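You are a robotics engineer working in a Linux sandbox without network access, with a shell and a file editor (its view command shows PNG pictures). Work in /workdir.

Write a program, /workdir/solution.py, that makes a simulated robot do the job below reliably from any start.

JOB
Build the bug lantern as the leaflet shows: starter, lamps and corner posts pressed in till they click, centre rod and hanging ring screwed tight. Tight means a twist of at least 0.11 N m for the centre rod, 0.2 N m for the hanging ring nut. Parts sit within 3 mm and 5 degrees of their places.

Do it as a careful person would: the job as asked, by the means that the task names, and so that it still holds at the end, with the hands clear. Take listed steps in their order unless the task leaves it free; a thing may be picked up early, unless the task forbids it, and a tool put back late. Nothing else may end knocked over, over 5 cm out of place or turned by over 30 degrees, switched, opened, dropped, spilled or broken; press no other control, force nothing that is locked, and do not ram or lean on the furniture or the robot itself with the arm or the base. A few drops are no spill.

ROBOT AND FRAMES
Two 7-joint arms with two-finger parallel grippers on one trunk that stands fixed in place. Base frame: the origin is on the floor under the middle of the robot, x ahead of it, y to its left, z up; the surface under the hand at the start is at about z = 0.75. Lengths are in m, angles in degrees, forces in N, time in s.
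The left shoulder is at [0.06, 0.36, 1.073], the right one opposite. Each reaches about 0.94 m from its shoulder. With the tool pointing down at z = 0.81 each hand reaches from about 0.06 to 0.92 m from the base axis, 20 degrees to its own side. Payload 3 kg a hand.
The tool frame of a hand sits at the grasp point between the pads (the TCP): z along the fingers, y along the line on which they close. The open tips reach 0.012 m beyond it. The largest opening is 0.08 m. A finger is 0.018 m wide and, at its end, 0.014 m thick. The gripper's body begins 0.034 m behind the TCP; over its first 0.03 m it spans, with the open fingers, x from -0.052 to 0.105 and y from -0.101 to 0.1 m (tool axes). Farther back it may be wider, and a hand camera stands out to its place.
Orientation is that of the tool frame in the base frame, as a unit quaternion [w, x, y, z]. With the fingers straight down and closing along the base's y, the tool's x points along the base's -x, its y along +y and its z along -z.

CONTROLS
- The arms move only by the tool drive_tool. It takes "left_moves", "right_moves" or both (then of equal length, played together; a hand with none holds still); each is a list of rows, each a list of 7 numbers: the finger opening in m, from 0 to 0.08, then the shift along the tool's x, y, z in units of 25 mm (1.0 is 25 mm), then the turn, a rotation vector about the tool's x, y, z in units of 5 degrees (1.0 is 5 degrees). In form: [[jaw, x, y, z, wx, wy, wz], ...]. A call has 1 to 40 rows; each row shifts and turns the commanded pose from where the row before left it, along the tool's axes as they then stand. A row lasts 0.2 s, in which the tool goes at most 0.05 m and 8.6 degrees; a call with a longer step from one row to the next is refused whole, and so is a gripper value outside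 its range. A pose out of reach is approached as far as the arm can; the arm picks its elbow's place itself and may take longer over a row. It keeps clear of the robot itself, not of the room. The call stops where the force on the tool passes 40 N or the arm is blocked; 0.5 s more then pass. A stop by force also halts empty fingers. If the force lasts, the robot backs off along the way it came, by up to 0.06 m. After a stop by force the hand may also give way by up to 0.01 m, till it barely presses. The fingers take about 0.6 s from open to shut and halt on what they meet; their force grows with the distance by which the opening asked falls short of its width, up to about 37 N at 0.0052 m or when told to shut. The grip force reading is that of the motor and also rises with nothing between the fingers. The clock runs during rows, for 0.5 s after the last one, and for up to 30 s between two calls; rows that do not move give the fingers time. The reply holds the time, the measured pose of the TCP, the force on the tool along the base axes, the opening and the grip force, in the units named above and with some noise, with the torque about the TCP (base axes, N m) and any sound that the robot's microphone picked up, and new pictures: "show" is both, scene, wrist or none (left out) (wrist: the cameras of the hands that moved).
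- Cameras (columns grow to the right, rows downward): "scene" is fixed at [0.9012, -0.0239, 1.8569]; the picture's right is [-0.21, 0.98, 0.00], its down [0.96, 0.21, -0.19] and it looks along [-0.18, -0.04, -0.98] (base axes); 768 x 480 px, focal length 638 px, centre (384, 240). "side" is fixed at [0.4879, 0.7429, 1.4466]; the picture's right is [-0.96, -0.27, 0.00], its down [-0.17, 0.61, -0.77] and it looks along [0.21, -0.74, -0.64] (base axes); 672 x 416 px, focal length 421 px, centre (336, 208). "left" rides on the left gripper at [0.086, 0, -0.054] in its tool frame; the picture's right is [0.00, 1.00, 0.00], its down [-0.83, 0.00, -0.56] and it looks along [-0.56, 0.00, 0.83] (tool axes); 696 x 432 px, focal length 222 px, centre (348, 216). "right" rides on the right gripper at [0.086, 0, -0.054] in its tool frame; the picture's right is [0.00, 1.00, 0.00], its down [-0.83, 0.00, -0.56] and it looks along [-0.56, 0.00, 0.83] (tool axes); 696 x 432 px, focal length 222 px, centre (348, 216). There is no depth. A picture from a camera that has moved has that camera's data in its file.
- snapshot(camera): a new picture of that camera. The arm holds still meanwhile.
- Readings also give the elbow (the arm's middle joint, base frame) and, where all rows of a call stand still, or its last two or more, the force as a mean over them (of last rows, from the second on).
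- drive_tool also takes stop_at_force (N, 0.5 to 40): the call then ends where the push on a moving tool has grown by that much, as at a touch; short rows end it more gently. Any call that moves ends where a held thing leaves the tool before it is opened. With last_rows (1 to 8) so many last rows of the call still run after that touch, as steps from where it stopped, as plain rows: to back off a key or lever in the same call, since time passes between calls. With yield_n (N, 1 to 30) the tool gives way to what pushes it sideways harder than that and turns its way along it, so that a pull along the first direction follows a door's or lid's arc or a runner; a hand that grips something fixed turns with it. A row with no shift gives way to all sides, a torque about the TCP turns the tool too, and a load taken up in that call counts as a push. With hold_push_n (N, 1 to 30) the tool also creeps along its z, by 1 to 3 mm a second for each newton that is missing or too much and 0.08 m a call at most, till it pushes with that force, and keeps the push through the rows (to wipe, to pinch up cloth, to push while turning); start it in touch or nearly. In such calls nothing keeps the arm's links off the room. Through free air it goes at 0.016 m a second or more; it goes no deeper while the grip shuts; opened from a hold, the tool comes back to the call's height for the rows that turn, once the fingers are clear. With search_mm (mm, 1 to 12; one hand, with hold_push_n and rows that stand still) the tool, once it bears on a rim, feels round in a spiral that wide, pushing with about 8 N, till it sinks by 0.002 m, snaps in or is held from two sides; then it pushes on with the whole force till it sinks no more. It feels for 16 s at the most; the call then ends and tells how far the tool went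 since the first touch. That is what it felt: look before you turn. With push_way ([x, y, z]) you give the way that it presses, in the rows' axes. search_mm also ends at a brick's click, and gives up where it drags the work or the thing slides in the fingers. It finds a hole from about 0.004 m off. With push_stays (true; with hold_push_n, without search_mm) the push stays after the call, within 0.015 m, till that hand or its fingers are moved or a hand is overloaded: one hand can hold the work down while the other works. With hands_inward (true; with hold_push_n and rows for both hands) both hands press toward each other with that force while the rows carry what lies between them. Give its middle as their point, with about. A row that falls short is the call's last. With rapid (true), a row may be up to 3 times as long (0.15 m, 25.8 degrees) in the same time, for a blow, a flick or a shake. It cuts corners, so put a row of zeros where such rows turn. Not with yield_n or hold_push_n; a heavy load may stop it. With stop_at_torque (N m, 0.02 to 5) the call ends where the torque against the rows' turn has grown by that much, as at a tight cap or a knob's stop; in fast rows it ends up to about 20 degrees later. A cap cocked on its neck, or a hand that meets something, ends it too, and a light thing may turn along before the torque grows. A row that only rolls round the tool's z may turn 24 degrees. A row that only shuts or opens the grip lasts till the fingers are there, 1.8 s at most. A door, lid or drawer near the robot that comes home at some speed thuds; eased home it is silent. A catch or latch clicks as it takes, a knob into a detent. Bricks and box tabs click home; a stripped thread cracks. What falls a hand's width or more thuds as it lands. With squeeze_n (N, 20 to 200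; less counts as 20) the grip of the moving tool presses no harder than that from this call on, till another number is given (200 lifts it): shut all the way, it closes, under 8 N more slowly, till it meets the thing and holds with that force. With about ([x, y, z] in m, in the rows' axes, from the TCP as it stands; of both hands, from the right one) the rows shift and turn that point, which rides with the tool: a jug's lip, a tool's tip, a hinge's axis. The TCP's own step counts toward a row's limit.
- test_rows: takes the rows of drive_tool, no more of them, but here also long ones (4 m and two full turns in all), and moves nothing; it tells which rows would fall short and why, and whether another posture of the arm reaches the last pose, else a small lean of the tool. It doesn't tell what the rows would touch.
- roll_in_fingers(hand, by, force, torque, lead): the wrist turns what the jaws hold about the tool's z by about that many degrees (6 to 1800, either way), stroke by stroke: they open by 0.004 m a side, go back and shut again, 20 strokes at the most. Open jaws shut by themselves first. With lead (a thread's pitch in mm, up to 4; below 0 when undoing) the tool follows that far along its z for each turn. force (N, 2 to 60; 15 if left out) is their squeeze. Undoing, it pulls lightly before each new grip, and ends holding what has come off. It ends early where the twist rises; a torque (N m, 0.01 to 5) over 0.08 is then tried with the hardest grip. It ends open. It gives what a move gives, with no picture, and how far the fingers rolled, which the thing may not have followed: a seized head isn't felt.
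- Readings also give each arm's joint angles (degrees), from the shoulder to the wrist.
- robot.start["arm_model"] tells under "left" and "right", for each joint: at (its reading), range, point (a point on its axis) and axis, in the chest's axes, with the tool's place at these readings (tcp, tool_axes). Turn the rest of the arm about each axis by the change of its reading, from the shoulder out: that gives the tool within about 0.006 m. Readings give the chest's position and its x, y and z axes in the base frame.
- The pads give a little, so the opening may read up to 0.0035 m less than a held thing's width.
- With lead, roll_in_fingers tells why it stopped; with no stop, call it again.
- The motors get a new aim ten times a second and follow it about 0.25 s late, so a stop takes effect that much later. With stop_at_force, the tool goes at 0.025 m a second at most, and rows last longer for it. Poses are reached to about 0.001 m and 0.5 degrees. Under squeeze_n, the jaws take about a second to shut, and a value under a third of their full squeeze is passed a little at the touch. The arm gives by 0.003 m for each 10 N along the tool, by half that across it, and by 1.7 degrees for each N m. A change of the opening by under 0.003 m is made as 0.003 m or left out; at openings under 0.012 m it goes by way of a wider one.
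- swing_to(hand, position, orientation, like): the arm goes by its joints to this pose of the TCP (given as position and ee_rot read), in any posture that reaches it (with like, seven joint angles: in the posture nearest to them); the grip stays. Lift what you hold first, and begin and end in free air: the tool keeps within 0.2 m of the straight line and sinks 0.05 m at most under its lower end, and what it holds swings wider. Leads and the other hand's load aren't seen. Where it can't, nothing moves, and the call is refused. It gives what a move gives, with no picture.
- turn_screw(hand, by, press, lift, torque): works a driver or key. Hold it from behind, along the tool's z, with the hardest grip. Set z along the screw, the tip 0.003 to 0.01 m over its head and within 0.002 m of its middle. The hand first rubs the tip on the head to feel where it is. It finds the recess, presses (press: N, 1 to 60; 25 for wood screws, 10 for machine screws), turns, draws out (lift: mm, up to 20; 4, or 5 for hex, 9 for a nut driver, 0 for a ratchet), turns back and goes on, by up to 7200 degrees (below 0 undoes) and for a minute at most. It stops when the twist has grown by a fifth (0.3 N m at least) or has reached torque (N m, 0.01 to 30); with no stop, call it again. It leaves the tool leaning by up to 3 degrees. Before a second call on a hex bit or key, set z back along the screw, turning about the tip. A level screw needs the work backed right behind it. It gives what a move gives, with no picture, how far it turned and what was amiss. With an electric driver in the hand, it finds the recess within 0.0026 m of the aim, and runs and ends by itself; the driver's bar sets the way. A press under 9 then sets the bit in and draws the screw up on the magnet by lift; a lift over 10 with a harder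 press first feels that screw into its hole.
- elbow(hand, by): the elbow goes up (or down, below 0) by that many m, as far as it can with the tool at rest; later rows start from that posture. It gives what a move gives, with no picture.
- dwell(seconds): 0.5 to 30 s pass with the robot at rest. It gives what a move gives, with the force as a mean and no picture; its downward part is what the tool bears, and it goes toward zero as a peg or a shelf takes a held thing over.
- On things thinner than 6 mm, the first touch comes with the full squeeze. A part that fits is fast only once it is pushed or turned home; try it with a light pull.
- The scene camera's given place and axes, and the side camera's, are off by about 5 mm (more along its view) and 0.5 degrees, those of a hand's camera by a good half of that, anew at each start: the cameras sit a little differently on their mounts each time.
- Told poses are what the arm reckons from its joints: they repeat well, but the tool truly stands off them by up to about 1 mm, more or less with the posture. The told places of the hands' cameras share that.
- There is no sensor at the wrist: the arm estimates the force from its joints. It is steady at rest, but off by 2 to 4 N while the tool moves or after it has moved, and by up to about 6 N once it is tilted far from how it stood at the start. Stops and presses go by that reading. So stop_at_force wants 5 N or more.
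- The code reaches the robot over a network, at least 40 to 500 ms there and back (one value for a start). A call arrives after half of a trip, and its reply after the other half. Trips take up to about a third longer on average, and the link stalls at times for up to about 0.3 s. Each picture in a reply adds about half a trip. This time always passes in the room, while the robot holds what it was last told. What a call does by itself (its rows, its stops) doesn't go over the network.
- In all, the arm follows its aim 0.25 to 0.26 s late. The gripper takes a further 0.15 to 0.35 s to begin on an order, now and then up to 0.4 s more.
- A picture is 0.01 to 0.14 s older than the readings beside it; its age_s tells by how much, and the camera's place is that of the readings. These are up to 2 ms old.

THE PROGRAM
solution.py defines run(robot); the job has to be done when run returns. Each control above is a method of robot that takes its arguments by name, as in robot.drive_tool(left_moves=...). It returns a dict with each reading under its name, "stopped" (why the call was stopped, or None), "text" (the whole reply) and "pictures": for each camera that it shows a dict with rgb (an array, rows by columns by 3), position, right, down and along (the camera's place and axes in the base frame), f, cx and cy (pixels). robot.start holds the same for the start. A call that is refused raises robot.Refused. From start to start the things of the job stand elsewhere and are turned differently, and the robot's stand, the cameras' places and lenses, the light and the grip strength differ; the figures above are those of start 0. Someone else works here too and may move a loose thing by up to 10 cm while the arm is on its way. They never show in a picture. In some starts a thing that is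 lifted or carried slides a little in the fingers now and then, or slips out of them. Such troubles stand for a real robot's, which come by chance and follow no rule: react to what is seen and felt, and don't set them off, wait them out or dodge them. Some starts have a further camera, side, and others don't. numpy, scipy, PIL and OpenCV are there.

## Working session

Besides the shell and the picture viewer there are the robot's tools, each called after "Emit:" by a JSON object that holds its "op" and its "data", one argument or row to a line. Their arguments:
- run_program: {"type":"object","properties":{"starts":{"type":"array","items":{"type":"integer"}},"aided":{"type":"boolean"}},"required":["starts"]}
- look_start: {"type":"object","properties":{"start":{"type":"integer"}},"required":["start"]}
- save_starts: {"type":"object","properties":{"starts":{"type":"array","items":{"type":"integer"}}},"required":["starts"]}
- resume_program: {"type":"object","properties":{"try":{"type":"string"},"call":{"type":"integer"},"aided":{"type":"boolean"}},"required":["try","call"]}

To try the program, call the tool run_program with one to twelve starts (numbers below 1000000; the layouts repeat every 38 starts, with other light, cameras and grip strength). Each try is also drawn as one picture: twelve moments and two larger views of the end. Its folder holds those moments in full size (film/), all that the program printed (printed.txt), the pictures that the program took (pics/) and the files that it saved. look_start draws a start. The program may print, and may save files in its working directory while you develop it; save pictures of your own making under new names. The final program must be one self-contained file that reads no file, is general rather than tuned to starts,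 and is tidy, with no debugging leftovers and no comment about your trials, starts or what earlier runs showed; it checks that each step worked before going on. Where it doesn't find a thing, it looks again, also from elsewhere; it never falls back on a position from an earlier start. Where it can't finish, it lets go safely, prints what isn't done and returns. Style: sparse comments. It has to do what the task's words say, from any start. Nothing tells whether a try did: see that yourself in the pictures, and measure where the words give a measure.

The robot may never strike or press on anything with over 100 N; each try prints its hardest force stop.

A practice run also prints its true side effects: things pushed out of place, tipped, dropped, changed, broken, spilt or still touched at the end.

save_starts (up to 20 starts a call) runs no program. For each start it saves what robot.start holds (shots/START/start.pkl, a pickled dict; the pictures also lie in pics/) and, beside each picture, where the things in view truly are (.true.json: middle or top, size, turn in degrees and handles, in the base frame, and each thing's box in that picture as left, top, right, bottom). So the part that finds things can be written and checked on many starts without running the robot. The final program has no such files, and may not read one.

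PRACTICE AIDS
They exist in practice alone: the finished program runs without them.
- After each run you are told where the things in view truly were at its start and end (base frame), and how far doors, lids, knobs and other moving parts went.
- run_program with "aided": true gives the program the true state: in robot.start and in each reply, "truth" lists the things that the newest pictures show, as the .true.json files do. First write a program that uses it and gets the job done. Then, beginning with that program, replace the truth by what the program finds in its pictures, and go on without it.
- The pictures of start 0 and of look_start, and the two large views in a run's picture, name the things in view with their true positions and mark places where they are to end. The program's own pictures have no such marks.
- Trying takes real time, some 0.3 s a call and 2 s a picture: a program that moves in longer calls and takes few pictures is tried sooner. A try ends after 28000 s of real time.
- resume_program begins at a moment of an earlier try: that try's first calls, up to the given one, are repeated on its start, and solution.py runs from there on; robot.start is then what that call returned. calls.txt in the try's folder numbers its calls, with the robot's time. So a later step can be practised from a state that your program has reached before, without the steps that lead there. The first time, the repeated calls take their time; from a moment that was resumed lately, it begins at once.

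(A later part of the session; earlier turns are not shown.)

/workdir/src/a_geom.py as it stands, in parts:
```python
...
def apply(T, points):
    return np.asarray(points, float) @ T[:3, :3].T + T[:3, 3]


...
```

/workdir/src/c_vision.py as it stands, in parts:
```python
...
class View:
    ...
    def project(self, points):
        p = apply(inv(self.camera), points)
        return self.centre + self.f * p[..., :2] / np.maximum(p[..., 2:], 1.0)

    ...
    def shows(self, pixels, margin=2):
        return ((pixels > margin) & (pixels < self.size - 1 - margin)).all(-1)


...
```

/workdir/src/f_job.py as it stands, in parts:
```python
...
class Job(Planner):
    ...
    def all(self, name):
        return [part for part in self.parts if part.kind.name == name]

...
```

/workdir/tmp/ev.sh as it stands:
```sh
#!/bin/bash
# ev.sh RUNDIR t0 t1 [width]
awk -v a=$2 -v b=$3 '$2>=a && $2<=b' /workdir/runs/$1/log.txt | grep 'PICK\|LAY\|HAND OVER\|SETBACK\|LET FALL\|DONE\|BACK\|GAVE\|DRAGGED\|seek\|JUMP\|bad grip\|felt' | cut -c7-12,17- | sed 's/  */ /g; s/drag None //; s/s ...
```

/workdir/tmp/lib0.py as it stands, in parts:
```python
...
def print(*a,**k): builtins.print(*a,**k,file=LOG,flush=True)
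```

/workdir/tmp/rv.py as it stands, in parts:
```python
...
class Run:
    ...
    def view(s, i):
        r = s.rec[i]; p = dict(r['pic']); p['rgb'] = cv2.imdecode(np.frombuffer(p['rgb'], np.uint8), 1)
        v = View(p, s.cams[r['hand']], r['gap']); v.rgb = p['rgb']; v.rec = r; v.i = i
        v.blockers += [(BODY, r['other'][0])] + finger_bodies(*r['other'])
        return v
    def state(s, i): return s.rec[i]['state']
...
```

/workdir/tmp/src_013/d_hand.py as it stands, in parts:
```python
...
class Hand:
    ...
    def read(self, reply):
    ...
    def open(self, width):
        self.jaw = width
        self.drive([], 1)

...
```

```bash
cd /workdir/runs; for n in 9 2 14 21 13 18; do echo "== $n"; grep -B40 'the held thing left the tool; the comm' 014_start$n/log.txt | grep 'PICK\|LAY\|JUMP\|#.*held thing\|HAND' | cut -c7-12,17- | sed 's/  */ /g; s/drag None //' | cut -c1-170 | tail -7; done
```

```text
== 9
 328 PICK lamp right spot(0,12,w32) at [-7. 0. 11.8] along [80. -0. 60.] x [-60. -0. 80.] skew 0 cost 20.1 lean 35 [-13. 73. 17. 54. 24. 46. 91.]
 357 LAY lamp [ 635.8 -283.1 763.8] z[ 57 -82 -3] yaw 124.9
 376 JUMP violet lamp [ 873. -393. 758.] 31.0 92 nearest before [ 893. -302. 758.]
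 376 #130 r drive 40 [ 864.6 -338.1 892.7] q [ 2 56 -9 63 44 57 80] F [-0.8, 0.8, 2.5] T [-0.14, 0.19, 0.06] gap 0.0/32 stopped in row 5 (right hand): the held thing left
== 2
 256 PICK lamp right spot(0,12,w32) at [-7. 0. 11.8] along [80. -0. 60.] x [-60. -0. 80.] skew 0 cost 18.9 lean 35 [-18. 70. 16. 61. 27. 36. 97.]
 285 #111 r drive 3 [ 876.9 -423.1 796.9] q [-6 65 -3 62 49 42 91] F [-3.2, 1.1, -0.3] T [0.06, -0.46, 0.01] gap 1.1/0 stopped in row 3 (right hand): the held thing left 
== 14
 488 LAY lamp [ 717.9 -272.6 763.8] z[-95 -31 -3] yaw 18.0
 508 PICK lamp right spot(0,12,w32) at [-4.1 -0. 11.9] along [100. -0. -0.] x [ 0. 0. 100.] skew 0 cost 17.9 lean 2 [ 7. 43. 0. 103. 0. 31. -12.]
 523 #216 r drive 3 [ 705.8 -278.2 796.3] q [-10 42 18 104 -21 36 2] F [-1.0, -3.3, 1.2] T [0.28, -0.05, 0.09] gap 0.0/33 stopped in row 3 (right hand): the held thing le
 720 LAY lamp [ 667.5 -261.1 763.8] z[92 39 -3] yaw -157.3
 742 PICK lamp right spot(0,12,w32) at [-4.1 0. 11.9] along [100. 0. -0.] x [ -0. 0. -100.] skew 0 cost 17.6 lean 2 [ 10. 41. -0. 106. -0. 34. -12.]
 765 #339 r drive 3 [ 677.6 -256.4 796.8] q [-22 44 34 105 -36 44 11] F [-0.2, -0.7, -0.6] T [0.01, -0.01, 0.16] gap 21.7/0 stopped in row 3 (right hand): the held thing 
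== 21
 151 PICK centre rod right spot(0,134,w5) at [ 0. 0. 134.] along [ -0. 0. -100.] x [-87. -50. 0.] skew 0 cost 4.6 lean 0 [ 7. 48. 0. 73. 0. 59. -23.]
 165 JUMP centre rod [ 736. -241. 793.] 54.0 80 nearest before [ 805. -275. 834.]
 166 JUMP centre rod [ 704. -299. 763.] -108.0 88 nearest before [ 736. -241. 793.]
 189 PICK centre rod right spot(0,134,w5) at [ -5.8 -0. 134.1] along [ 87. 0. -50.] x [50. 0. 87.] skew 0 cost 11.6 lean 29 [ 36. 42. -30. 127. -23. -11. 58.]
 223 JUMP centre rod [ 691. -284. 763.] -106.0 89 nearest before [ 704. -299. 763.]
 223 #71 r drive 40 [ 654. -282.8 923.2] q [ 23 16 -18 131 -41 10 63] F [-0.1, -0.6, -0.3] T [-0.21, 0.04, 0.02] gap 0.0/36 stopped in row 4 (right hand): the held thing 
== 13
 655 PICK wire grid left spot(-16,96,w3) at [-16. 0. 96.] along [ 50. 0. -87.] x [-87. 0. -50.] skew 0 cost 11.0 lean 30 [ 28. 33. -16. 121. -15. -2. 32.]
 706 PICK wire grid left spot(-16,96,w3) at [-16. 0. 96.] along [ 50. 0. -87.] x [-87. 0. -50.] skew 0 cost 11.2 lean 30 [ 34. 35. -18. 117. -18. 1. 39.]
 735 JUMP wire grid [716. 153. 812.] 0.0 12 nearest before [718. 154. 804.]
 735 #237 l drive 25 [702.6 154.3 980.5] q [ 46 21 -28 119 -3 15 24] F [1.7, -3.1, -1.3] T [0.1, 0.07, 0.15] gap 0.0/26 stopped in row 4 (left hand): the held thing left 
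== 18
 833 PICK corner post left spot(0,114,w20) at [ -5.2 0. 114. ] along [ 97. -0. -26.] x [26. 0. 97.] skew 0 cost 20.2 lean 15 [ -17. 56. 6. 78. 11. 52. -115.]
 850 PICK corner post left spot(0,114,w20) at [-14.4 -0. 114. ] along [ 80. -0. -60.] x [-60. 0. -80.] skew 0 cost 26.4 lean 37 [-25. 63. 13. 66. 24. 69. 55.]
 870 HAND OVER corner post left spot(0,104,w20) at [-0. 0. 16.] along [ 0. -0. 100.] x [ 0. 100. 0.] skew 0 cost 4.3 [ 553.9 -3.7 1102.7] z[ 38 81 -45] yaw -115.0
 872 JUMP corner post [744. 514. 768.] 90.0 98 nearest before [760. 422. 764.]
 872 #355 l drive 23 [765. 475.7 955.5] q [-17 47 -1 67 35 84 58] F [2.6, 0.1, 1.4] T [0.11, -0.09, 0.08] gap 0.0/29 stopped in row 5 (left hand): the held thing left the
```

```bash
cd /workdir/runs; for n in 3 0; do echo "== $n"; a=$(grep -m1 'LET FALL wire' 014_start$n/log.txt | awk '{print $2}'); ../tmp/ev.sh 014_start$n $((a-10)) 1600 190 | head -44; done
```

```text
== 3
 631 JUMP wire grid [658 296 811] 8.0 23 nearest before [668 254 804]
 632 JUMP wire grid [676 294 801] 0.0 20 nearest before [658 296 811]
 632 LET FALL wire grid
 654 seek wire grid 0.71 [681.8 375.5 754.9] z[-2 -100 1] yaw -0.9 ERR [5 31.5 -45.4] tilt 89.2/20 yaw -0.9/0.0
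 654 seek wire grid 0.71 [649.3 319.8 758.5] z[100 2 -7] yaw 91.4 ERR [23.2 26.9 -46.1] tilt 94.1/20 yaw 91.4/0.0
 654 seek wire grid 0.70 [676.2 295.5 743.8] z[1 -99 11] yaw 0.7 ERR [0.6 -48.2 -51.7] tilt 83.6/20 yaw 0.7/0.0
 654 SETBACK: there is no way to take the wire grid
 687 SETBACK: there is no way to take the wire grid
 693 SETBACK: there is no way to take the wire grid
 698 SETBACK: there is no way to take the wire grid
 704 SETBACK: there is no way to take the wire grid
 710 SETBACK: there is no way to take the wire grid
 710 GAVE UP wire grid there is no way to take the wire grid
 722 PICK corner post left spot(0,104,w20) at [0 0 104] along [0 0 -100] x [-100 0 -0] cost 3.9 lean 0 [-7 49 0 76 0 55 -7]
 737 JUMP corner post [903 488 760] 143.0 90 nearest before [795 450 814]
 739 LET FALL corner post
 761 seek corner post 0.81 [939 536.7 760.1] z[-60 -80 1] yaw -44.5 ERR [-0.1 0.8 0.4] tilt 89.7/90 yaw -44.5/143.0
 761 seek corner post 0.80 [939.2 536.7 759.9] z[-60 -80 1] yaw -45.2 ERR [0 0.8 0.2] tilt 89.7/90 yaw -45.2/143.0
 761 seek corner post 0.85 [866.7 440.8 760 ] z[60 80 0] yaw -36.6 ERR [-0.2 0.7 0 ] tilt 90.0/90 yaw -36.6/143.0
 761 PICK corner post left spot(0,104,w20) at [0 0 104] along [0 0 -100] x [0 -100 -0] cost 4.0 lean 0 [-1 47 0 79 0 54 89]
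 810 seek base 0.32 [664.9 47.6 751.9] z[1 0 100] yaw -112.0 ERR [12 -4.5 0.9] tilt 0.4/0 yaw -112.0/-90.0
 825 DONE corner post
 825 PICK corner post left spot(0,104,w20) at [0 0 104] along [0 0 -100] x [-100 0 -0] cost 3.9 lean 0 [12 51 0 73 0 56 11]
 835 seek rack 0.73 [709.8 330.2 749.2] z[0 0 100] yaw -0.1 
 847 seek base 0.63 [652.1 52.1 749.3] z[1 -1 100] yaw -89.8 ERR [-0.7 -0.1 -1.7] tilt 0.5/0 yaw -89.8/-90.0
 853 seek base 0.70 [652.2 51.8 749.6] z[0 -1 100] yaw -89.9 ERR [-0.7 -0.3 -1.4] tilt 0.4/0 yaw -89.9/-90.0
 871 DONE corner post
 871 PICK corner post left spot(0,104,w20) at [0 0 104] along [0 0 -100] x [-100 0 -0] cost 5.2 lean 0 [5 48 0 78 0 54 5]
 903 DONE corner post
 903 PICK corner post left spot(0,16,w20) at [-5.2 0 16 ] along [97 0 26] x [26 0 -97] cost 19.0 lean 15 [-2 75 -6 46 -8 50 54]
 947 HAND OVER corner post left spot(0,104,w20) at [0 0 104] along [0 0 -100] x [100 0 0] cost 4.3 [699.3 91.1 1041 ] z[-33 -72 61] yaw -115.0
 999 DONE corner post
 999 PICK guard panel left spot(-37,100,w3) at [-37 0 100] along [0 0 -100] x [-100 0 -0] cost 5.3 lean 0 [-10 24 0 121 0 35 -10]
 1047 DONE guard panel
 1047 PICK guard panel left spot(37,100,w3) at [37 0 100] along [0 0 -100] x [-100 0 -0] cost 6.1 lean 0 [-4 33 0 105 0 42 -4]
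 1091 felt 82.1 [-4.9 -1.7]
 1110 felt 84.7 [-3.5 -2.7]
 1112 SETBACK: the guard panel has shifted in the fingers
 1121 seek rack 0.72 [708 332.6 748.7] z[0 -1 100] yaw 0.0 
 1138 felt 0.4 [0 -2.1]
 1141 BACK guard panel
 1141 PICK guard panel left spot(37,100,w3) at [37 0 100] along [0 0 -100] x [-100 0 0] cost 5.8 lean 0 [-5 23 0 123 0 34 -185]
 1146 seek rack 0.74 [709.6 331.1 749.4] z[0 -1 100] yaw -0.8 
 1172 felt 91.1 [-0.5 -1.5]
== 0
 1488 JUMP wire grid [421 166 666] 179.0 154 nearest before [668 154 804]
 1490 JUMP wire grid [372 -162 77] 112.0 141 nearest before [421 166 666]
 1490 LET FALL wire grid
 1491 JUMP wire grid [309 -198 1] 141.0 90 nearest before [372 -162 77]
```

```bash
cd /workdir/runs; ../tmp/ev.sh 014_start3 1172 1600 190 | head -24; echo == 13; a=$(grep -m1 'LET FALL' 014_start13/log.txt | awk '{print $2}'); ../tmp/ev.sh 014_start13 $((a-10)) 1600 190 | uniq -f1 | head -60
```

```text
 1172 felt 91.1 [-0.5 -1.5]
 1192 felt 84.7 [-4.2 -2.4]
 1197 SETBACK: the guard panel has shifted in the fingers
 1232 felt 0.4 [4.4 -2.3]
 1235 BACK guard panel
 1235 PICK guard panel left spot(37,100,w3) at [37 0 100] along [0 0 -100] x [-100 0 0] cost 5.9 lean 0 [-5 23 0 123 -1 34 -185]
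 1240 seek rack 0.62 [713.1 331.4 749.5] z[0 -1 100] yaw -0.8 
 1272 felt 84.7 [-1.6 -1.9]
 1293 felt 0.7 [0 -2.3]
 1296 DONE guard panel
 1296 PICK guard panel left spot(-37,100,w3) at [-37 0 100] along [0 0 -100] x [100 0 0] cost 5.9 lean 0 [5 24 0 122 -1 35 -175]
 1302 seek rack 0.65 [713.5 332.1 749.7] z[0 -1 100] yaw -0.4 
 1311 bad grip 15.0 14.6
 1324 seek rack 0.76 [714.6 332.3 750.1] z[-1 0 100] yaw -0.6 
 1324 seek rack 0.75 [714.6 332.4 750.1] z[-1 0 100] yaw -0.6 
 1324 seek rack 0.75 [714.5 332.4 750.1] z[-1 0 100] yaw -0.7 
 1352 seek guard panel 0.45 [672.5 310.3 753.2] z[0 7 100] yaw -0.4 ERR [0.3 -0.1 -0.9] tilt 4.0/4 yaw -0.4/0.0
 1352 seek guard panel 0.47 [672.5 310.3 753.2] z[0 7 100] yaw -0.6 ERR [0.3 -0.1 -1 ] tilt 4.0/4 yaw -0.6/0.0
 1352 seek guard panel 0.36 [672.1 310.3 753.8] z[0 7 100] yaw -0.5 ERR [0.4 0 -0.3] tilt 4.1/4 yaw -0.5/0.0
 1414 seek guard panel 1.10 [658.9 -182.3 764.5] z[1 100 -2] yaw 179.5 ERR [-59.6 -183.3 -82.6] tilt 91.2/0 yaw 179.5/-89.0
 1414 SETBACK: the jaws missed the guard panel
 1436 PICK guard panel left spot(-37,100,w3) at [-37 0 100] along [0 0 -100] x [-100 0 0] cost 5.9 lean 0 [0 23 0 122 0 34 -1]
 1453 JUMP guard panel [654 334 805] -1.0 14 nearest before [672 316 806]
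 1454 LET FALL guard panel
== 13
 684 LET FALL wire grid
 706 seek wire grid 0.98 [718.1 203.2 754.4] z[0 8 100] yaw -0.0 ERR [0 0 0.2] tilt 4.3/4 yaw -0.0/0.0
 706 PICK wire grid left spot(-16,96,w3) at [-16 0 96] along [50 0 -87] x [-87 0 -50] cost 11.2 lean 30 [34 35 -18 117 -18 1 39]
 735 JUMP wire grid [716 153 812] 0.0 12 nearest before [718 154 804]
 735 SETBACK: the left hand stopped in row 4 (left hand): the held thing left the tool; the commanded pose is now the measured one
 758 seek wire grid 0.65 [713.9 151.3 758.3] z[11 5 99] yaw -3.0 ERR [3.3 -0.4 -4 ] tilt 6.7/12 yaw -3.0/0.0
 758 seek wire grid 0.66 [715.3 158.3 757.4] z[9 -4 99] yaw -0.6 ERR [3.9 2.3 -4.8] tilt 5.8/12 yaw -0.6/0.0
 758 seek wire grid 0.88 [705.7 153.8 762.8] z[20 0 98] yaw -0.5 ERR [-0.3 -0.1 -0.2] tilt 11.6/12 yaw -0.5/0.0
 790 PICK wire grid left spot(-16,96,w3) at [-16 0 96] along [50 0 -87] x [87 0 50] cost 10.8 lean 18 [23 33 -5 111 -8 19 -154]
 854 DONE wire grid
 854 PICK wire grid left spot(-16,101,w3) at [-16 0 101] along [50 0 -87] x [-87 0 -50] cost 11.4 lean 30 [27 33 -16 121 -15 -1 32]
 862 seek rack 0.49 [771.8 283.2 749 ] z[0 0 100] yaw -3.0 
 886 DONE wire grid
 886 PICK corner post left spot(0,104,w20) at [0 0 104] along [0 0 -100] x [0 100 0] cost 4.2 lean 0 [3 61 0 54 0 65 -87]
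 924 DONE corner post
 924 PICK corner post left spot(0,104,w20) at [0 0 104] along [26 0 -97] x [97 0 26] cost 5.3 lean 15 [16 56 -2 68 -3 42 -163]
 943 seek base 0.61 [703.4 -4.5 751.1] z[0 0 100] yaw -91.5 ERR [0.3 0.5 0.1] tilt 0.2/0 yaw -91.5/-91.0
 960 DONE corner post
 960 PICK corner post left spot(0,104,w20) at [0 0 104] along [0 0 -100] x [100 0 0] cost 5.6 lean 0 [-3 61 0 54 0 65 -183]
 980 seek base 0.73 [703.7 -5.1 749.8] z[-1 0 100] yaw -91.6 ERR [0.6 -0.1 -1.2] tilt 0.4/0 yaw -91.6/-91.0
 996 DONE corner post
 996 PICK corner post left spot(0,104,w20) at [0 0 104] along [17 0 -98] x [98 0 17] cost 5.9 lean 10 [9 55 -1 69 -1 47 -170]
 1012 JUMP corner post [904 170 768] -145.0 96 nearest before [845 160 814]
 1013 LET FALL corner post
 1040 seek corner post 1.26 [869.9 219.2 776 ] z[56 -82 -13] yaw 165.3 ERR [-0.5 0.1 0.5] tilt 97.2/96 yaw 165.3/-145.0
 1040 PICK corner post left spot(0,104,w20) at [-3.9 0.4 104.5] along [80 0 -60] x [60 0 80] cost 22.4 lean 30 [0 74 14 49 19 45 -63]
 1059 SETBACK: the corner post lies otherwise than it seemed to
 1063 PICK corner post left spot(0,104,w20) at [0 0 104] along [80 0 -60] x [-60 0 -80] cost 24.9 lean 32 [10 78 -8 42 46 53 110]
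 1084 HAND OVER corner post left spot(0,104,w20) at [0 0 16] along [0 0 100] x [0 100 0] cost 4.3 [657.4 -50.5 1107.6] z[38 81 -45] yaw -115.0
 1132 DONE corner post
 1132 PICK guard panel left spot(37,100,w3) at [37 0 100] along [0 0 -100] x [100 0 0] cost 5.4 lean 0 [8 42 0 89 0 49 -172]
 1183 felt 0.2 [1.5 0 ]
 1186 DONE guard panel
 1186 PICK guard panel left spot(37,100,w3) at [37 0 100] along [0 0 -100] x [-100 0 -0] cost 6.6 lean 0 [-4 41 0 92 0 48 -5]
 1205 JUMP guard panel [719 378 801] -1.0 27 nearest before [718 358 806]
 1206 LET FALL guard panel
 1228 seek guard panel 0.81 [718.5 355 848.6] z[1 44 -90] yaw 178.5 ERR [0.1 -0.1 1 ] tilt 153.8/27 yaw 178.5/-1.0
 1228 seek guard panel 0.74 [718.7 354.4 848.2] z[1 45 -89] yaw 178.7 ERR [0.3 -0.3 0.7] tilt 153.3/27 yaw 178.7/-1.0
 1228 seek guard panel 0.80 [718.6 355 848.6] z[1 44 -90] yaw 178.4 ERR [0.1 -0.2 0.9] tilt 153.9/27 yaw 178.4/-1.0
 1228 PICK guard panel left spot(37,100,w3) at [37 0 100] along [0 0 -100] x [-100 0 -0] cost 6.9 lean 0 [4 40 0 92 0 48 3]
 1264 seek rack 0.76 [758.5 279.3 749 ] z[-1 0 100] yaw -1.1 
 1294 DONE guard panel
 1294 SETBACK: there is no way to take the guard panel
 1315 GAVE UP guard panel there is no way to take the guard panel
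 1325 SETBACK: there is no way to take the guard panel
 1339 GAVE UP guard panel there is no way to take the guard panel
```

```bash
cd /workdir/runs; echo == 18; a=$(grep 'LET FALL' 014_start18/log.txt | sed -n 2p | awk '{print $2}'); ../tmp/ev.sh 014_start18 $((a-10)) 1600 190 | uniq -f1 | head -70
```

```text
== 18
 636 JUMP corner post [755 371 770] -25.0 87 nearest before [795 370 814]
 637 JUMP corner post [750 373 764] -15.0 90 nearest before [755 371 770]
 637 LET FALL corner post
 664 seek corner post 1.12 [766.2 430.3 761.6] z[-26 -96 0] yaw 3.9 ERR [0.3 -0.5 -2.6] tilt 90.2/90 yaw 3.9/-15.0
 664 PICK corner post left spot(0,104,w20) at [0 0 104] along [0 0 -100] x [0 -100 -0] cost 5.3 lean 0 [-7 49 0 77 0 55 83]
 703 DONE corner post
 703 SETBACK: there is no way to take the corner post
 731 PICK corner post left spot(0,12,w-8) at [-26 2.7 7.3] along [87 -25 43] x [-50 -43 75] drag [-1 52 11] cost 83.8 lean 30 [-12 74 6 40 11 92 33]
 764 DRAGGED [-1 52 11] ERR [-0.9 -1.1 0 ] tilt 90.0/90 yaw 101.9/-4.0
 782 seek corner post 1.25 [754.9 361.8 762.5] z[8 100 1] yaw 16.6 ERR [-0.6 -1.4 -1.2] tilt 89.7/90 yaw 16.6/-4.0
 782 PICK corner post left spot(0,114,w20) at [-5.2 0 114 ] along [97 0 -26] x [-26 0 -97] cost 20.0 lean 15 [-17 55 7 79 11 51 65]
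 803 bad grip 32.0 32.0
 825 seek corner post 1.22 [756 362.2 762.1] z[8 100 -1] yaw -172.3 ERR [-0.2 -1 -2.3] tilt 90.3/90 yaw -172.3/-5.0
 825 SETBACK: the jaws missed the corner post
 833 PICK corner post left spot(0,114,w20) at [-5.2 0 114 ] along [97 0 -26] x [26 0 97] cost 20.2 lean 15 [-17 56 6 78 11 52 -115]
 848 SETBACK: the corner post lies otherwise than it seemed to
 850 PICK corner post left spot(0,114,w20) at [-14.4 0 114 ] along [80 0 -60] x [-60 0 -80] cost 26.4 lean 37 [-25 63 13 66 24 69 55]
 870 HAND OVER corner post left spot(0,104,w20) at [0 0 16] along [0 0 100] x [0 100 0] cost 4.3 [553.9 -3.7 1102.7] z[38 81 -45] yaw -115.0
 872 JUMP corner post [744 514 768] 90.0 98 nearest before [760 422 764]
 872 SETBACK: the left hand stopped in row 5 (left hand): the held thing left the tool; the commanded pose is now the measured one
 894 seek corner post 1.24 [762.8 457.2 777 ] z[-32 94 -15] yaw -72.7 ERR [-0.1 -0.6 0.1] tilt 98.6/98 yaw -72.7/90.0
 901 PICK corner post left spot(0,16,w20) at [-2.1 0 16.3] along [100 0 -0] x [0 0 100] cost 17.3 lean 9 [-21 51 5 89 8 41 84]
 911 SETBACK: the corner post lies otherwise than it seemed to
 913 PICK corner post left spot(0,16,w20) at [-3.3 -0.2 16.4] along [100 0 -0] x [0 0 100] cost 17.4 lean 8 [-21 52 4 86 6 46 86]
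 929 HAND OVER corner post left spot(0,104,w20) at [0 0 104] along [0 0 -100] x [100 0 0] cost 4.3 [697.8 90.2 1036.5] z[-30 -64 70] yaw -115.0
 1001 felt 0.6 [-0.4 -1.7]
 1012 SETBACK: the corner post does not go in
 1012 GAVE UP corner post the corner post does not go in
 1017 LAY corner post [752.6 -272.1 754 ] z[0 0 100] yaw 160.0
 1055 seek corner post 1.43 [753.4 -270.7 752.3] z[0 0 100] yaw 159.7 ERR [1.2 0.4 -1.7] tilt 0.2/180 yaw 159.7/-20.0
 1060 PICK guard panel left spot(37,100,w3) at [37 0 100] along [0 0 -100] x [-100 0 -0] cost 5.2 lean 0 [-9 34 0 104 0 42 -9]
 1075 LET FALL guard panel
 1095 seek guard panel 0.99 [668.6 457.2 752.9] z[0 -4 100] yaw -0.4 ERR [-0.2 -0.9 -1.2] tilt 2.3/3 yaw -0.4/0.0
 1095 PICK guard panel left spot(37,100,w3) at [37 0 100] along [0 0 -100] x [-100 0 -0] cost 5.6 lean 0 [5 33 0 105 0 42 4]
 1156 felt 6.2 [-3 -3.1]
 1168 DONE guard panel
 1168 PICK guard panel left spot(37,100,w3) at [37 0 100] along [0 0 -100] x [-100 0 -0] cost 6.5 lean 0 [-9 34 0 103 0 42 -9]
 1205 DONE guard panel
 1205 PICK guard panel left spot(37,100,w3) at [37 0 100] along [0 0 -100] x [-100 0 -0] cost 6.9 lean 0 [-4 33 0 105 0 42 -5]
 1233 DONE guard panel
 1233 PICK guard panel left spot(37,100,w3) at [37 0 100] along [0 0 -100] x [-100 0 -0] cost 6.7 lean 0 [0 33 0 106 0 41 -0]
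 1260 DONE guard panel
```

```bash
cd /workdir/runs; awk '$2>=929 && $2<=1012' 014_start18/log.txt | grep -v 'view\|refit' | cut -c7-12,17- | sed 's/  */ /g' | cut -c1-200 | tail -62; for n in 13 3; do grep 'showing corner post\|pressed' 014_start$n/log.txt | tail -3 | cut -c1-150; done
```

```text
 967 #399 r drive 1 {'stop_at_force': 40} [588.2 -15. 885.2] q [ 42 28 -10 109 8 43 -61] F [-2.1, -3.5, 17.3] T [0.01, 0.35, -0.06] gap 20.1/41 
 968 #400 r drive 1 {'stop_at_force': 40} [588.2 -14.9 885.1] q [ 42 28 -10 109 8 43 -61] F [-3.6, -3.1, 23.3] T [0.11, 0.45, -0.04] gap 20.1/41 
 969 #401 r drive 1 {'stop_at_force': 40} [587.8 -15. 885.1] q [ 42 28 -10 110 8 43 -61] F [-2.6, 0.4, 26.5] T [-0.23, 0.26, -0.11] gap 20.1/41 
 969 #402 r drive 1 {'stop_at_force': 40} [587.7 -14.9 885.1] q [ 42 28 -10 110 8 43 -61] F [-4.6, -1.1, 33.0] T [-0.29, 0.39, -0.03] gap 20.1/41 
 970 #403 r drive 1 {'stop_at_force': 40} [587.5 -14.8 885.2] q [ 42 28 -10 110 8 42 -61] F [-2.7, -2.3, 36.8] T [-0.2, 0.4, -0.09] gap 20.1/41 
 971 #404 r drive 1 {'stop_at_force': 40} [587.5 -14.9 885.1] q [ 42 28 -10 110 8 42 -61] F [-0.2, -0.1, 39.0] T [-0.24, 0.52, -0.08] gap 20.1/41 
 972 #405 r drive 1 {'stop_at_force': 40} [587.8 -14.5 885. ] q [ 42 28 -10 110 8 43 -60] F [-0.2, 0.3, 3.6] T [-0.11, 0.28, -0.07] gap 20.1/41 stopped in row 1 (right hand): the force on the tool pas
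 972 pressed 0
 973 #406 r drive 2 [587.9 -14.6 885. ] q [ 42 28 -10 110 8 42 -60] F [-0.5, -0.3, 4.2] T [-0.13, 0.29, -0.07] gap 20.1/41 {'right_mean force': [-0.52, -0.35, 4.23], 'stops so far': '1, the hardest at
 974 #407 r drive 3 [587.9 -14.8 888. ] q [ 42 27 -10 110 8 43 -60] F [-0.6, -0.4, 0.3] T [0.05, 0.16, -0.07] gap 20.1/41 {'right_mean force': [-0.35, -0.49, 0.3], 'stops so far': '1, the hardest at 4
 974 tug 3.0
 975 #408 r drive 3 [587.9 -14.8 885.2] q [ 42 28 -10 110 8 42 -60] F [-1.1, 0.5, -0.2] T [-0.11, 0.04, -0.03] gap 20.1/41 {'right_mean force': [-1.14, 0.38, -0.13], 'stops so far': '1, the hardest at
 976 #409 r drive 3 [588.1 -15.1 907.2] q [ 42 25 -10 110 7 45 -60] F [0.2, 0.7, 0.3] T [-0.16, 0.05, -0.08] gap 20.1/41 {'right_mean force': [0.16, 0.93, 0.66], 'stops so far': '1, the hardest at 47 
 976 watcher [ 1.9 -1.4 -0.1 -0. 0. -0.3] 1.02
 976 sight0 0.62 [-1.1 0. 1.3 -0.2 1.7 0.2] ERR [ 1.3 0.4 -0.8] tilt 0.6/180 yaw -91.7/89.0
 976 sight1 0.64 [-1.3 0. 1.4 -0.1 2.2 0.5] ERR [ 1.4 0.3 -0.9] tilt 1.0/180 yaw -92.0/89.0
 976 line up [ -0.7 -0.3 -22.2] 0.6
 978 #412 r drive 3 [587.1 -15.2 908. ] q [ 42 25 -9 110 7 44 -60] F [1.9, -0.3, 0.8] T [0.05, 0.21, -0.08] gap 20.1/41 {'right_mean force': [1.71, -0.15, 0.81], 'stops so far': '1, the hardest at 47 
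 980 #413 r drive 1 {'stop_at_force': 6} [588.4 -14.7 885. ] q [ 41 28 -9 110 8 42 -61] F [0.6, -0.1, 1.5] T [-0.07, 0.17, -0.07] gap 20.1/41 stopped in row 1 (right hand): the force on the tool chang
 980 lowered 0.6
 981 #414 r drive 1 {'stop_at_force': 40} [588.5 -14.6 885. ] q [ 41 28 -9 110 8 43 -61] F [-0.8, -0.8, 6.8] T [-0.11, 0.26, -0.09] gap 20.1/40 {'stops so far': '1, the hardest at 47 N'}
 982 #415 r drive 1 {'stop_at_force': 40} [588.2 -14.6 885. ] q [ 41 28 -9 110 8 42 -61] F [-1.1, -1.3, 11.5] T [-0.2, 0.21, -0.08] gap 20.1/41 {'stops so far': '1, the hardest at 47 N'}
 982 #416 r drive 1 {'stop_at_force': 40} [588.3 -14.5 885. ] q [ 41 28 -8 110 8 42 -61] F [-2.9, -2.1, 16.9] T [-0.25, 0.27, -0.1] gap 20.1/41 {'stops so far': '1, the hardest at 47 N'}
 983 #417 r drive 1 {'stop_at_force': 40} [588.4 -14.4 885. ] q [ 41 28 -8 109 8 43 -61] F [-4.5, -3.3, 23.3] T [-0.28, 0.37, -0.13] gap 20.1/42 {'stops so far': '1, the hardest at 47 N'}
 984 #418 r drive 1 {'stop_at_force': 40} [588. -14.9 884.9] q [ 41 28 -8 110 8 42 -61] F [-4.3, -2.9, 28.1] T [-0.21, 0.33, -0.09] gap 20.1/41 {'stops so far': '1, the hardest at 47 N'}
 985 #419 r drive 1 {'stop_at_force': 40} [587.6 -15.2 885. ] q [ 41 28 -8 110 8 42 -61] F [-3.9, -3.8, 32.7] T [-0.19, 0.29, -0.08] gap 20.1/41 {'stops so far': '1, the hardest at 47 N'}
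 986 #420 r drive 1 {'stop_at_force': 40} [587.6 -15.1 885. ] q [ 41 28 -8 110 8 42 -61] F [-4.8, -4.5, 36.9] T [-0.22, 0.33, -0.07] gap 20.1/41 {'stops so far': '1, the hardest at 47 N'}
 986 #421 r drive 1 {'stop_at_force': 40} [588. -15.1 884.9] q [ 41 27 -8 110 8 42 -61] F [-1.0, 0.3, 3.5] T [-0.13, 0.2, -0.19] gap 20.1/41 stopped in row 1 (right hand): the force on the tool passed
 986 pressed 0
 987 #422 r drive 2 [588. -15.3 884.9] q [ 40 27 -8 110 8 42 -61] F [-0.8, -0.3, 4.6] T [-0.14, 0.22, -0.19] gap 20.1/41 {'right_mean force': [-0.84, -0.29, 4.62], 'stops so far': '2, the hardest at 4
 988 #423 r drive 3 [587.9 -15.4 887.4] q [ 41 27 -8 110 8 42 -61] F [0.1, 0.8, 1.0] T [-0.07, 0.0, -0.09] gap 20.1/41 {'right_mean force': [0.26, 0.85, 1.01], 'stops so far': '2, the hardest at 47 N'
 988 tug 2.5
 990 #424 r drive 3 [587.7 -15.3 884.9] q [ 40 27 -8 110 8 41 -61] F [0.2, 1.5, 1.5] T [-0.11, 0.09, -0.1] gap 20.1/41 {'right_mean force': [0.06, 1.33, 1.64], 'stops so far': '2, the hardest at 47 N'
 991 #425 r drive 3 [588.7 -15.3 906.6] q [ 40 25 -8 110 7 44 -61] F [-0.3, 0.2, 0.8] T [-0.05, -0.19, -0.05] gap 20.1/41 {'right_mean force': [-0.45, 0.37, 1.15], 'stops so far': '2, the hardest at 4
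 991 watcher [ 1.9 -1.5 0. -0. 0. -0.3] 1.1
 991 sight0 0.62 [-1. 0. 0.9 -0.5 2.4 0.2] ERR [ 1.7 0.2 -0.7] tilt 0.3/180 yaw -91.4/89.0
 991 sight1 0.63 [-1.5 0.1 1.2 -0.4 3.1 0.3] ERR [ 1.8 0.1 -1. ] tilt 0.9/180 yaw -91.5/89.0
 991 line up [ -1. 0.1 -22.1] 0.3
 993 #428 r drive 3 [587.6 -15.4 907.4] q [ 41 25 -8 110 7 44 -61] F [-1.0, 0.4, 0.4] T [-0.12, -0.19, -0.06] gap 20.1/41 {'right_mean force': [-0.97, 0.42, 0.46], 'stops so far': '2, the hardest at 4
 994 #429 r drive 1 {'stop_at_force': 6} [587.7 -13.7 898.3] q [ 40 26 -8 110 8 42 -61] F [-0.2, -0.5, 0.0] T [0.0, -0.07, 0.04] gap 20.1/41 stopped in row 1 (right hand): the force on the tool change
 995 #430 r drive 1 {'stop_at_force': 6} [587.5 -14.7 898.2] q [ 40 26 -7 111 8 42 -61] F [0.5, -0.2, 0.2] T [-0.07, -0.01, 0.05] gap 20.1/41 stopped in row 1 (right hand): the force on the tool chang
 995 lowered 14.1
 1000 #431 r drive 6 {'hold_push_n': 9, 'search_mm': 5, 'push_way': [0.04674293882732802, 0.009432557116652421, 0.998862415218445]} [588.3 -16.2 884.8] q [ 40 28 -7 110 7 43 -61] F [0.2, 0.9, 1.0] T [
 1001 #432 r drive 1 {'stop_at_force': 6} [588.4 -16.1 884.7] q [ 40 28 -7 110 7 43 -61] F [-0.3, 0.6, 1.4] T [-0.15, 0.09, 0.01] gap 20.1/41 stopped in row 1 (right hand): the force on the tool chang
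 1001 felt 0.6 [-0.4 -1.7]
 1002 #433 r drive 1 {'stop_at_force': 40} [588.5 -15.9 884.7] q [ 40 28 -7 109 7 43 -60] F [-1.8, 0.2, 7.0] T [-0.24, 0.21, -0.01] gap 20.1/41 {'stops so far': '2, the hardest at 47 N'}
 1002 #434 r drive 1 {'stop_at_force': 40} [588.8 -15.4 884.6] q [ 40 28 -7 109 7 43 -60] F [-3.5, -1.3, 13.0] T [-0.35, 0.27, -0.01] gap 20.1/41 {'stops so far': '2, the hardest at 47 N'}
 1003 #435 r drive 1 {'stop_at_force': 40} [588.5 -15.5 884.6] q [ 40 28 -7 109 7 43 -60] F [-3.9, -1.1, 18.9] T [-0.32, 0.37, -0.03] gap 20.1/41 {'stops so far': '2, the hardest at 47 N'}
 1004 #436 r drive 1 {'stop_at_force': 40} [588.5 -15.2 884.5] q [ 40 28 -7 109 7 43 -60] F [-4.4, -1.7, 24.1] T [-0.41, 0.32, -0.04] gap 20.1/41 {'stops so far': '2, the hardest at 47 N'}
 1005 #437 r drive 1 {'stop_at_force': 40} [588.6 -15.2 884.5] q [ 40 28 -7 109 7 43 -60] F [-6.1, -1.1, 29.3] T [-0.36, 0.38, -0.05] gap 20.1/41 {'stops so far': '2, the hardest at 47 N'}
 1006 #438 r drive 1 {'stop_at_force': 40} [588.5 -15.2 884.5] q [ 39 28 -7 110 7 42 -60] F [-5.7, -1.8, 34.6] T [-0.34, 0.38, -0.03] gap 20.1/41 {'stops so far': '2, the hardest at 47 N'}
 1006 #439 r drive 1 {'stop_at_force': 40} [588.1 -15.1 884.5] q [ 40 28 -7 110 7 42 -60] F [-4.6, -2.0, 34.9] T [-0.34, 0.23, 0.0] gap 20.1/41 {'stops so far': '2, the hardest at 47 N'}
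 1007 #440 r drive 1 {'stop_at_force': 40} [588. -15.1 884.5] q [ 40 28 -7 110 7 42 -60] F [-5.3, -1.2, 38.6] T [-0.36, 0.3, -0.07] gap 20.1/41 {'stops so far': '2, the hardest at 47 N'}
 1008 #441 r drive 1 {'stop_at_force': 40} [588.6 -15.4 884.4] q [ 39 28 -7 110 7 42 -60] F [-2.2, -0.9, 4.7] T [-0.3, 0.3, -0.05] gap 20.1/41 stopped in row 1 (right hand): the force on the tool pass
 1008 pressed 0
 1009 #442 r drive 2 [588.6 -15.4 884.4] q [ 39 28 -7 110 7 42 -60] F [-2.1, -0.7, 3.9] T [-0.23, 0.33, -0.01] gap 20.1/42 {'right_mean force': [-1.81, -0.55, 3.74], 'stops so far': '3, the hardest at
 1010 #443 r drive 3 [588.4 -15.4 886.9] q [ 39 27 -7 110 7 42 -60] F [-1.7, 0.9, 0.5] T [-0.23, 0.1, -0.06] gap 20.1/41 {'right_mean force': [-1.56, 0.96, 0.37], 'stops so far': '3, the hardest at 50
 1010 tug 2.5
 1011 #444 r drive 3 [588. -15.6 884.1] q [ 39 27 -7 110 7 42 -60] F [-0.8, 1.2, 0.8] T [-0.32, 0.06, -0.12] gap 20.1/41 {'right_mean force': [-1.24, 0.91, 1.62], 'stops so far': '3, the hardest at 50
 1012 #445 r drive 3 [588.6 -15.2 907. ] q [ 39 25 -7 110 6 44 -60] F [0.0, 0.8, 0.7] T [-0.18, -0.04, -0.09] gap 20.1/41 {'right_mean force': [-0.17, 1.21, 1.0], 'stops so far': '3, the hardest at 50
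 1012 SETBACK: the corner post does not go in
 1012 GAVE UP corner post the corner post does not go in
 3409  1001  368   showing corner post 1.33 ERR [ 0.4 -0.   0.1] tilt 0.2/0 yaw -0.2/0.0
 3788  1130  388   pressed 1
 3802  1132  388   showing corner post 1.20 ERR [-1.4 -0.5 -0.8] tilt 179.8/0 yaw -91.2/179.0
 3132   903  377   showing corner post 1.31 ERR [-0.   0.1 -0. ] tilt 0.2/0 yaw -0.1/0.0
 3415   996  385   pressed 1
 3427   999  385   showing corner post 1.30 ERR [-0.6 -0.9 -0.3] tilt 0.2/0 yaw -89.8/0.0
```

```bash
cd /workdir/runs; grep -h -B12 ' tug ' */log.txt | grep -c 'pressed 0'; grep ' tug ' */log.txt | cut -c1-60; cd ../tmp; cat > t83.py <<'E'
exec(open('/workdir/tmp/rv.py').read())
out=[]
for run,t0,t1 in (('014_start3',903,925),('014_start13',1040,1084),('014_start18',782,870)):
    R=Run(run);c=[]
    for i,r in enumerate(R.rec):
        if t0<=r['t']<=t1:
            V=R.view(i)
            for n,T,h in R.state(i):
                if n=='corner post' and T is not None and abs(T[2,2])<.5:
                    p=V.project(apply(T,[[0,0,0],[0,0,120]]))
                    if V.shows(p).all(): c.append((np.linalg.norm(p[0]-p[1]),i,p))
    c.sort(key=lambda a:-a[0])
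    for L,i,p in c[:2]:
        img=R.view(i).image;d=(p[1]-p[0])/L;s=L*1.4/700;m=p.mean(0)
        M=np.array([[d[0]*s,-d[1]*s,0],[d[1]*s,d[0]*s,0]]);M[:,2]=m-M[:,:2]@[350,110]
        w=cv2.warpAffine(img,M,(700,220),flags=cv2.WARP_INVERSE_MAP|cv2.INTER_CUBIC);out.append((255*(w.clip(0,255)/255)**.5).astype(np.uint8));print(run,i,L)
while len(out)%2: out.append(out[0]*0)
cv2.imwrite('a.jpg',np.vstack([np.hstack(out[k:k+2]) for k in range(0,len(out),2)])[...,::-1])
E
OMP_NUM_THREADS=1 python3 t83.py
```

```text
10
011_start40/log.txt:  728   175   80   tug 0.0
011_start40/log.txt: 3281  1032  299   tug 0.2
011_start42/log.txt:  691   194   78   tug 0.0
011_start42/log.txt: 3840  1245  295   tug 0.1
011_start45/log.txt:  719   178   79   tug 0.0
011_start45/log.txt: 4083  1276  333   tug 0.0
011_start51/log.txt:  886   217  111   tug 0.0
011_start51/log.txt: 4947  1520  406   tug 0.0
011_start53/log.txt:  805   193  110   tug 0.0
011_start53/log.txt: 6658  2316 1052   tug 0.1
011_start59/log.txt:  809   231   88   tug 0.0
011_start59/log.txt: 1474   524   97   tug 3.3
011_start59/log.txt: 1568   557   98   tug 3.0
011_start59/log.txt: 1662   588  100   tug 3.1
011_start66/log.txt:  722   182   87   tug 0.0
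011_start66/log.txt: 3403  1083  372   tug 0.0
011_start67/log.txt:  832   218  107   tug 0.1
011_start67/log.txt: 5733  1943  418   tug 0.0
011_start68/log.txt:  744   189   87   tug 0.0
011_start71/log.txt:  775   190   94   tug 0.0
011_start76/log.txt:  752   179   90   tug 0.0
011_start76/log.txt: 3970  1254  318   tug 0.6
011_start77/log.txt:  681   179   83   tug 0.0
012_start113/log.txt: 1106   356   87   tug 3.7
012_start113/log.txt: 1158   370   88   tug 3.7
012_start113/log.txt: 1252   393   89   tug 3.7
012_start113/log.txt: 1318   407   90   tug 3.1
014_start18/log.txt: 3335   974  382   tug 3.0
014_start18/log.txt: 3401   988  383   tug 2.5
014_start18/log.txt: 3516  1010  384   tug 2.5
014_start3 93 96.9635120117895
014_start3 95 71.01179290683876
014_start13 100 185.75743503923434
014_start13 99 61.54626305926069
014_start18 88 213.15662473682298
014_start18 94 163.17948209048654
```

View /workdir/tmp/a.jpg

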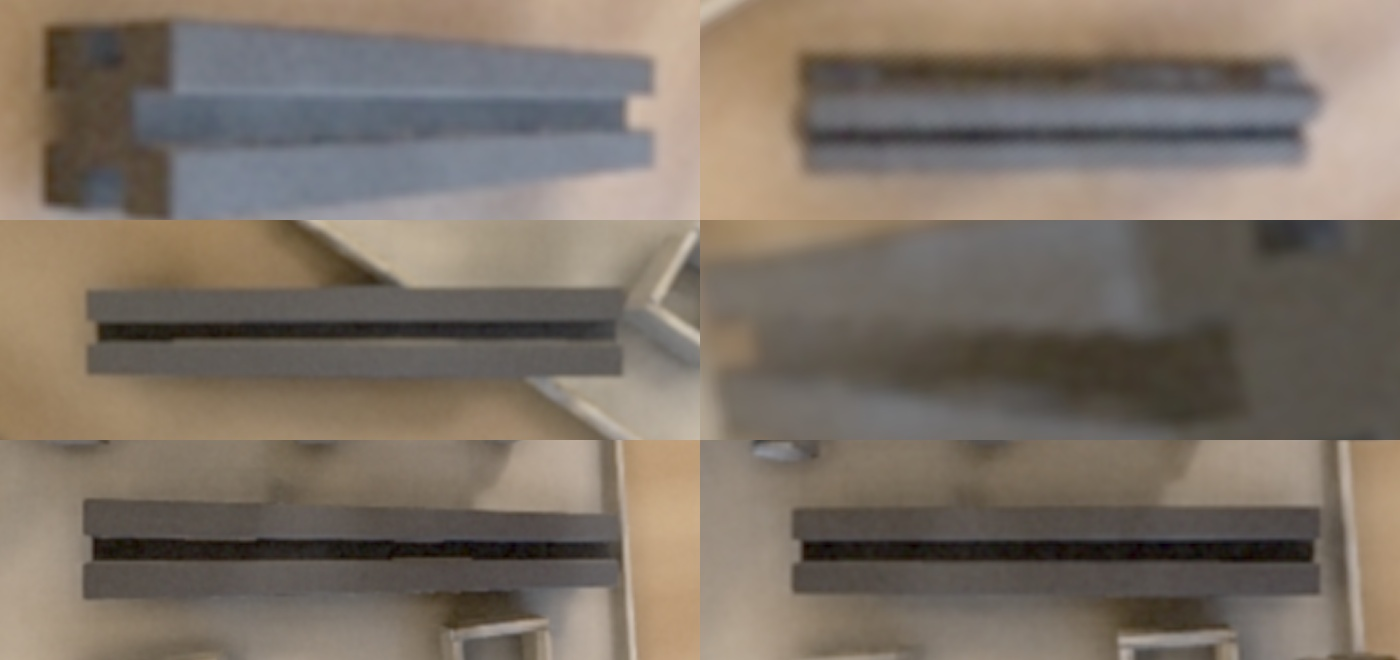

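```bash
cd /workdir/runs; awk '$2>=1055 && $2<=1112' 014_start3/log.txt | cut -c7-12,17- | sed 's/  */ /g; s/q \[[^]]*\]//' | cut -c1-190 | tail -48
```

```text
 1075 refit base 0.91 [653.9 52.8 749.9] z[ 0 0 100] yaw -89.9 ERR [ 0.8 0.7 -1.1] tilt 0.2/0 yaw -89.9/-90.0
 1075 watcher [ 1.7 0.3 -0.6 -0. -0. 0.2] 1.1
 1075 sight0 0.61 [-1.3 0.1 -0.4 -0.7 -1.1 0.4] ERR [-2.7 -0.9 -0.1] tilt 0.5/1 yaw -179.6/-179.0
 1075 sight1 0.59 [-1.7 0.1 -1.2 -0.7 -0.8 0.4] ERR [-2.8 -0.9 0.9] tilt 0.2/1 yaw -179.6/-179.0
 1075 line up [ -0. 0.5 -113.6] 0.6
 1078 #422 l drive 3 [ 617.6 -13.8 1007.2]  F [0.9, -0.1, 0.8] T [0.11, -0.01, 0.03] gap 3.4/44 {'left_mean force': [1.0, -0.15, 0.66]}
 1080 #423 l drive 3 {'stop_at_force': 6} [617.8 -14.2 996.6]  F [-0.1, 0.4, 0.1] T [0.05, -0.04, 0.04] gap 3.4/45 stopped in row 1 (left hand): the force on the tool changed by as much as w
 1081 #424 l drive 3 {'stop_at_force': 6} [617.7 -14.5 994.8]  F [0.1, 0.4, 0.8] T [0.16, -0.05, 0.11] gap 3.4/44 stopped in row 1 (left hand): the force on the tool changed by as much as wa
 1082 #425 l drive 3 {'stop_at_force': 6} [617.6 -14.8 993.5]  F [0.6, -0.7, -0.6] T [0.27, -0.04, 0.09] gap 3.4/44 stopped in row 1 (left hand): the force on the tool changed by as much as 
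 1084 #426 l drive 3 {'stop_at_force': 6} [618. -14.7 992.8]  F [0.0, 0.4, 1.6] T [0.19, -0.12, 0.05] gap 3.4/44 stopped in row 1 (left hand): the force on the tool changed by as much as was
 1084 lowered 100.0
 1088 #427 l drive 6 {'hold_push_n': 9, 'search_mm': 5, 'push_way': [-0.024019940630033536, 0.005903002392595654, 0.9996940517052619]} [612.4 -14.8 976.6]  F [-0.2, 1.6, 1.1] T [-0.06, -0.07
 1090 #428 l drive 2 {'stop_at_force': 6} [612.6 -15. 975.3]  F [0.1, 1.4, 0.6] T [0.01, -0.12, -0.03] gap 3.4/44 stopped in row 1 (left hand): the force on the tool changed by as much as wa
 1091 #429 l drive 2 {'stop_at_force': 6} [612.4 -15.4 974.9]  F [-0.1, 1.0, 0.9] T [-0.03, -0.17, -0.07] gap 3.4/44 stopped in row 1 (left hand): the force on the tool changed by as much as
 1091 felt 82.1 [-4.9 -1.7]
 1092 #430 l drive 3 [ 612.8 -14.7 1006.5]  F [0.8, -0.3, 0.6] T [0.13, -0.01, -0.14] gap 3.4/44 {'left_mean force': [0.51, -0.16, 1.16]}
 1092 view 118 left
 1092 view 119 right
 1092 refit base 0.91 [653.7 52.5 750.2] z[ 0 0 100] yaw -90.1 ERR [ 0.7 0.4 -0.8] tilt 0.2/0 yaw -90.1/-90.0
 1092 watcher [ 1.1 0.7 -0.9 -0. -0. 0.2] 1.09
 1092 sight0 0.56 [-1. 0.8 -1.5 -0.7 2.3 -0.1] ERR [-3.9 -2. -1.4] tilt 12.3/15 yaw -179.4/-179.0
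 1092 sight1 0.60 [-1.9 0.3 -3. -0.5 4.3 0.2] ERR [-3.6 -1.5 1.7] tilt 14.3/15 yaw -179.7/-179.0
 1092 line up [ 4.2 0.9 -114.8] 12.2
 1096 #433 l drive 4 [ 616.6 -13.9 1005.9]  F [1.0, -1.2, 0.9] T [0.16, 0.0, -0.08] gap 3.4/44 {'left_mean force': [0.71, -1.02, 0.89]}
 1096 view 120 left
 1096 view 121 right
 1096 refit base 0.91 [653.8 52.7 750.3] z[ 0 0 100] yaw -90.0 ERR [ 0.7 0.6 -0.7] tilt 0.2/0 yaw -90.0/-90.0
 1096 watcher [ 1.7 0.3 -0.6 -0. -0. 0.3] 1.08
 1096 sight0 0.56 [-0.1 0.1 -1.8 -0.8 2.8 0.5] ERR [-2.8 -0.7 0.1] tilt 0.5/3 yaw 179.5/180.0
 1096 sight1 0.58 [-1.2 0.1 -2. -0.8 4.2 0.4] ERR [-2.7 -0.7 1.3] tilt 2.0/3 yaw 179.5/180.0
 1096 line up [ -0.5 -0.5 -114.8] 0.7
 1099 #436 l drive 3 [ 616.6 -14. 1005. ]  F [1.2, -1.1, 1.3] T [0.19, -0.01, -0.01] gap 3.4/44 {'left_mean force': [1.33, -1.3, 1.45]}
 1101 #437 l drive 3 {'stop_at_force': 6} [617.1 -14.1 993.7]  F [0.6, -1.6, 2.1] T [0.34, -0.16, 0.0] gap 3.4/43 stopped in row 1 (left hand): the force on the tool changed by as much as wa
 1102 #438 l drive 3 {'stop_at_force': 6} [616.3 -14.3 992.4]  F [1.5, -1.6, -0.3] T [0.25, 0.14, 0.0] gap 3.4/43 stopped in row 1 (left hand): the force on the tool changed by as much as wa
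 1103 #439 l drive 3 {'stop_at_force': 6} [616.3 -14.7 991.4]  F [0.2, -1.8, 1.2] T [0.19, 0.04, 0.0] gap 3.4/44 stopped in row 1 (left hand): the force on the tool changed by as much as was
 1104 #440 l drive 3 {'stop_at_force': 6} [616.4 -14.6 991.2]  F [0.1, -1.5, 1.7] T [0.19, 0.05, -0.05] gap 3.4/44 stopped in row 1 (left hand): the force on the tool changed by as much as w
 1104 lowered 99.5
 1109 #441 l drive 6 {'hold_push_n': 9, 'search_mm': 5, 'push_way': [0.035904202151053534, 0.02013514053816321, 0.9991523729558995]} [612.1 -15.8 977. ]  F [-0.8, -1.4, -0.5] T [0.23, -0.16,
 1110 #442 l drive 2 {'stop_at_force': 6} [612.3 -16.3 976.4]  F [-1.1, -0.6, 1.7] T [0.22, -0.21, 0.05] gap 3.4/44 stopped in row 1 (left hand): the force on the tool changed by as much as 
 1110 felt 84.7 [-3.5 -2.7]
 1112 #443 l drive 3 [ 612. -16. 1005.4]  F [1.6, -0.7, 0.0] T [0.19, 0.03, -0.02] gap 3.4/44 {'left_mean force': [1.37, -0.42, 0.29]}
 1112 view 122 left
 1112 view 123 right
 1112 refit base 0.92 [654.1 52.4 750.5] z[ 0 0 100] yaw -89.9 ERR [ 1. 0.3 -0.5] tilt 0.3/0 yaw -89.9/-90.0
 1112 watcher [ 1.2 0.2 -0.8 -0. 0. 0.2] 0.99
 1112 sight0 0.52 [ 0.3 0.8 0.4 -0.9 3.6 0.1] ERR [-3.8 -2.4 -4.7] tilt 10.0/15 yaw -179.3/-179.0
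 1112 sight1 0.58 [-2.1 0.4 -1.4 0.1 9.3 0.1] ERR [-2.7 -1.4 1.6] tilt 15.8/15 yaw -179.5/-179.0
 1112 SETBACK: the guard panel has shifted in the fingers
```

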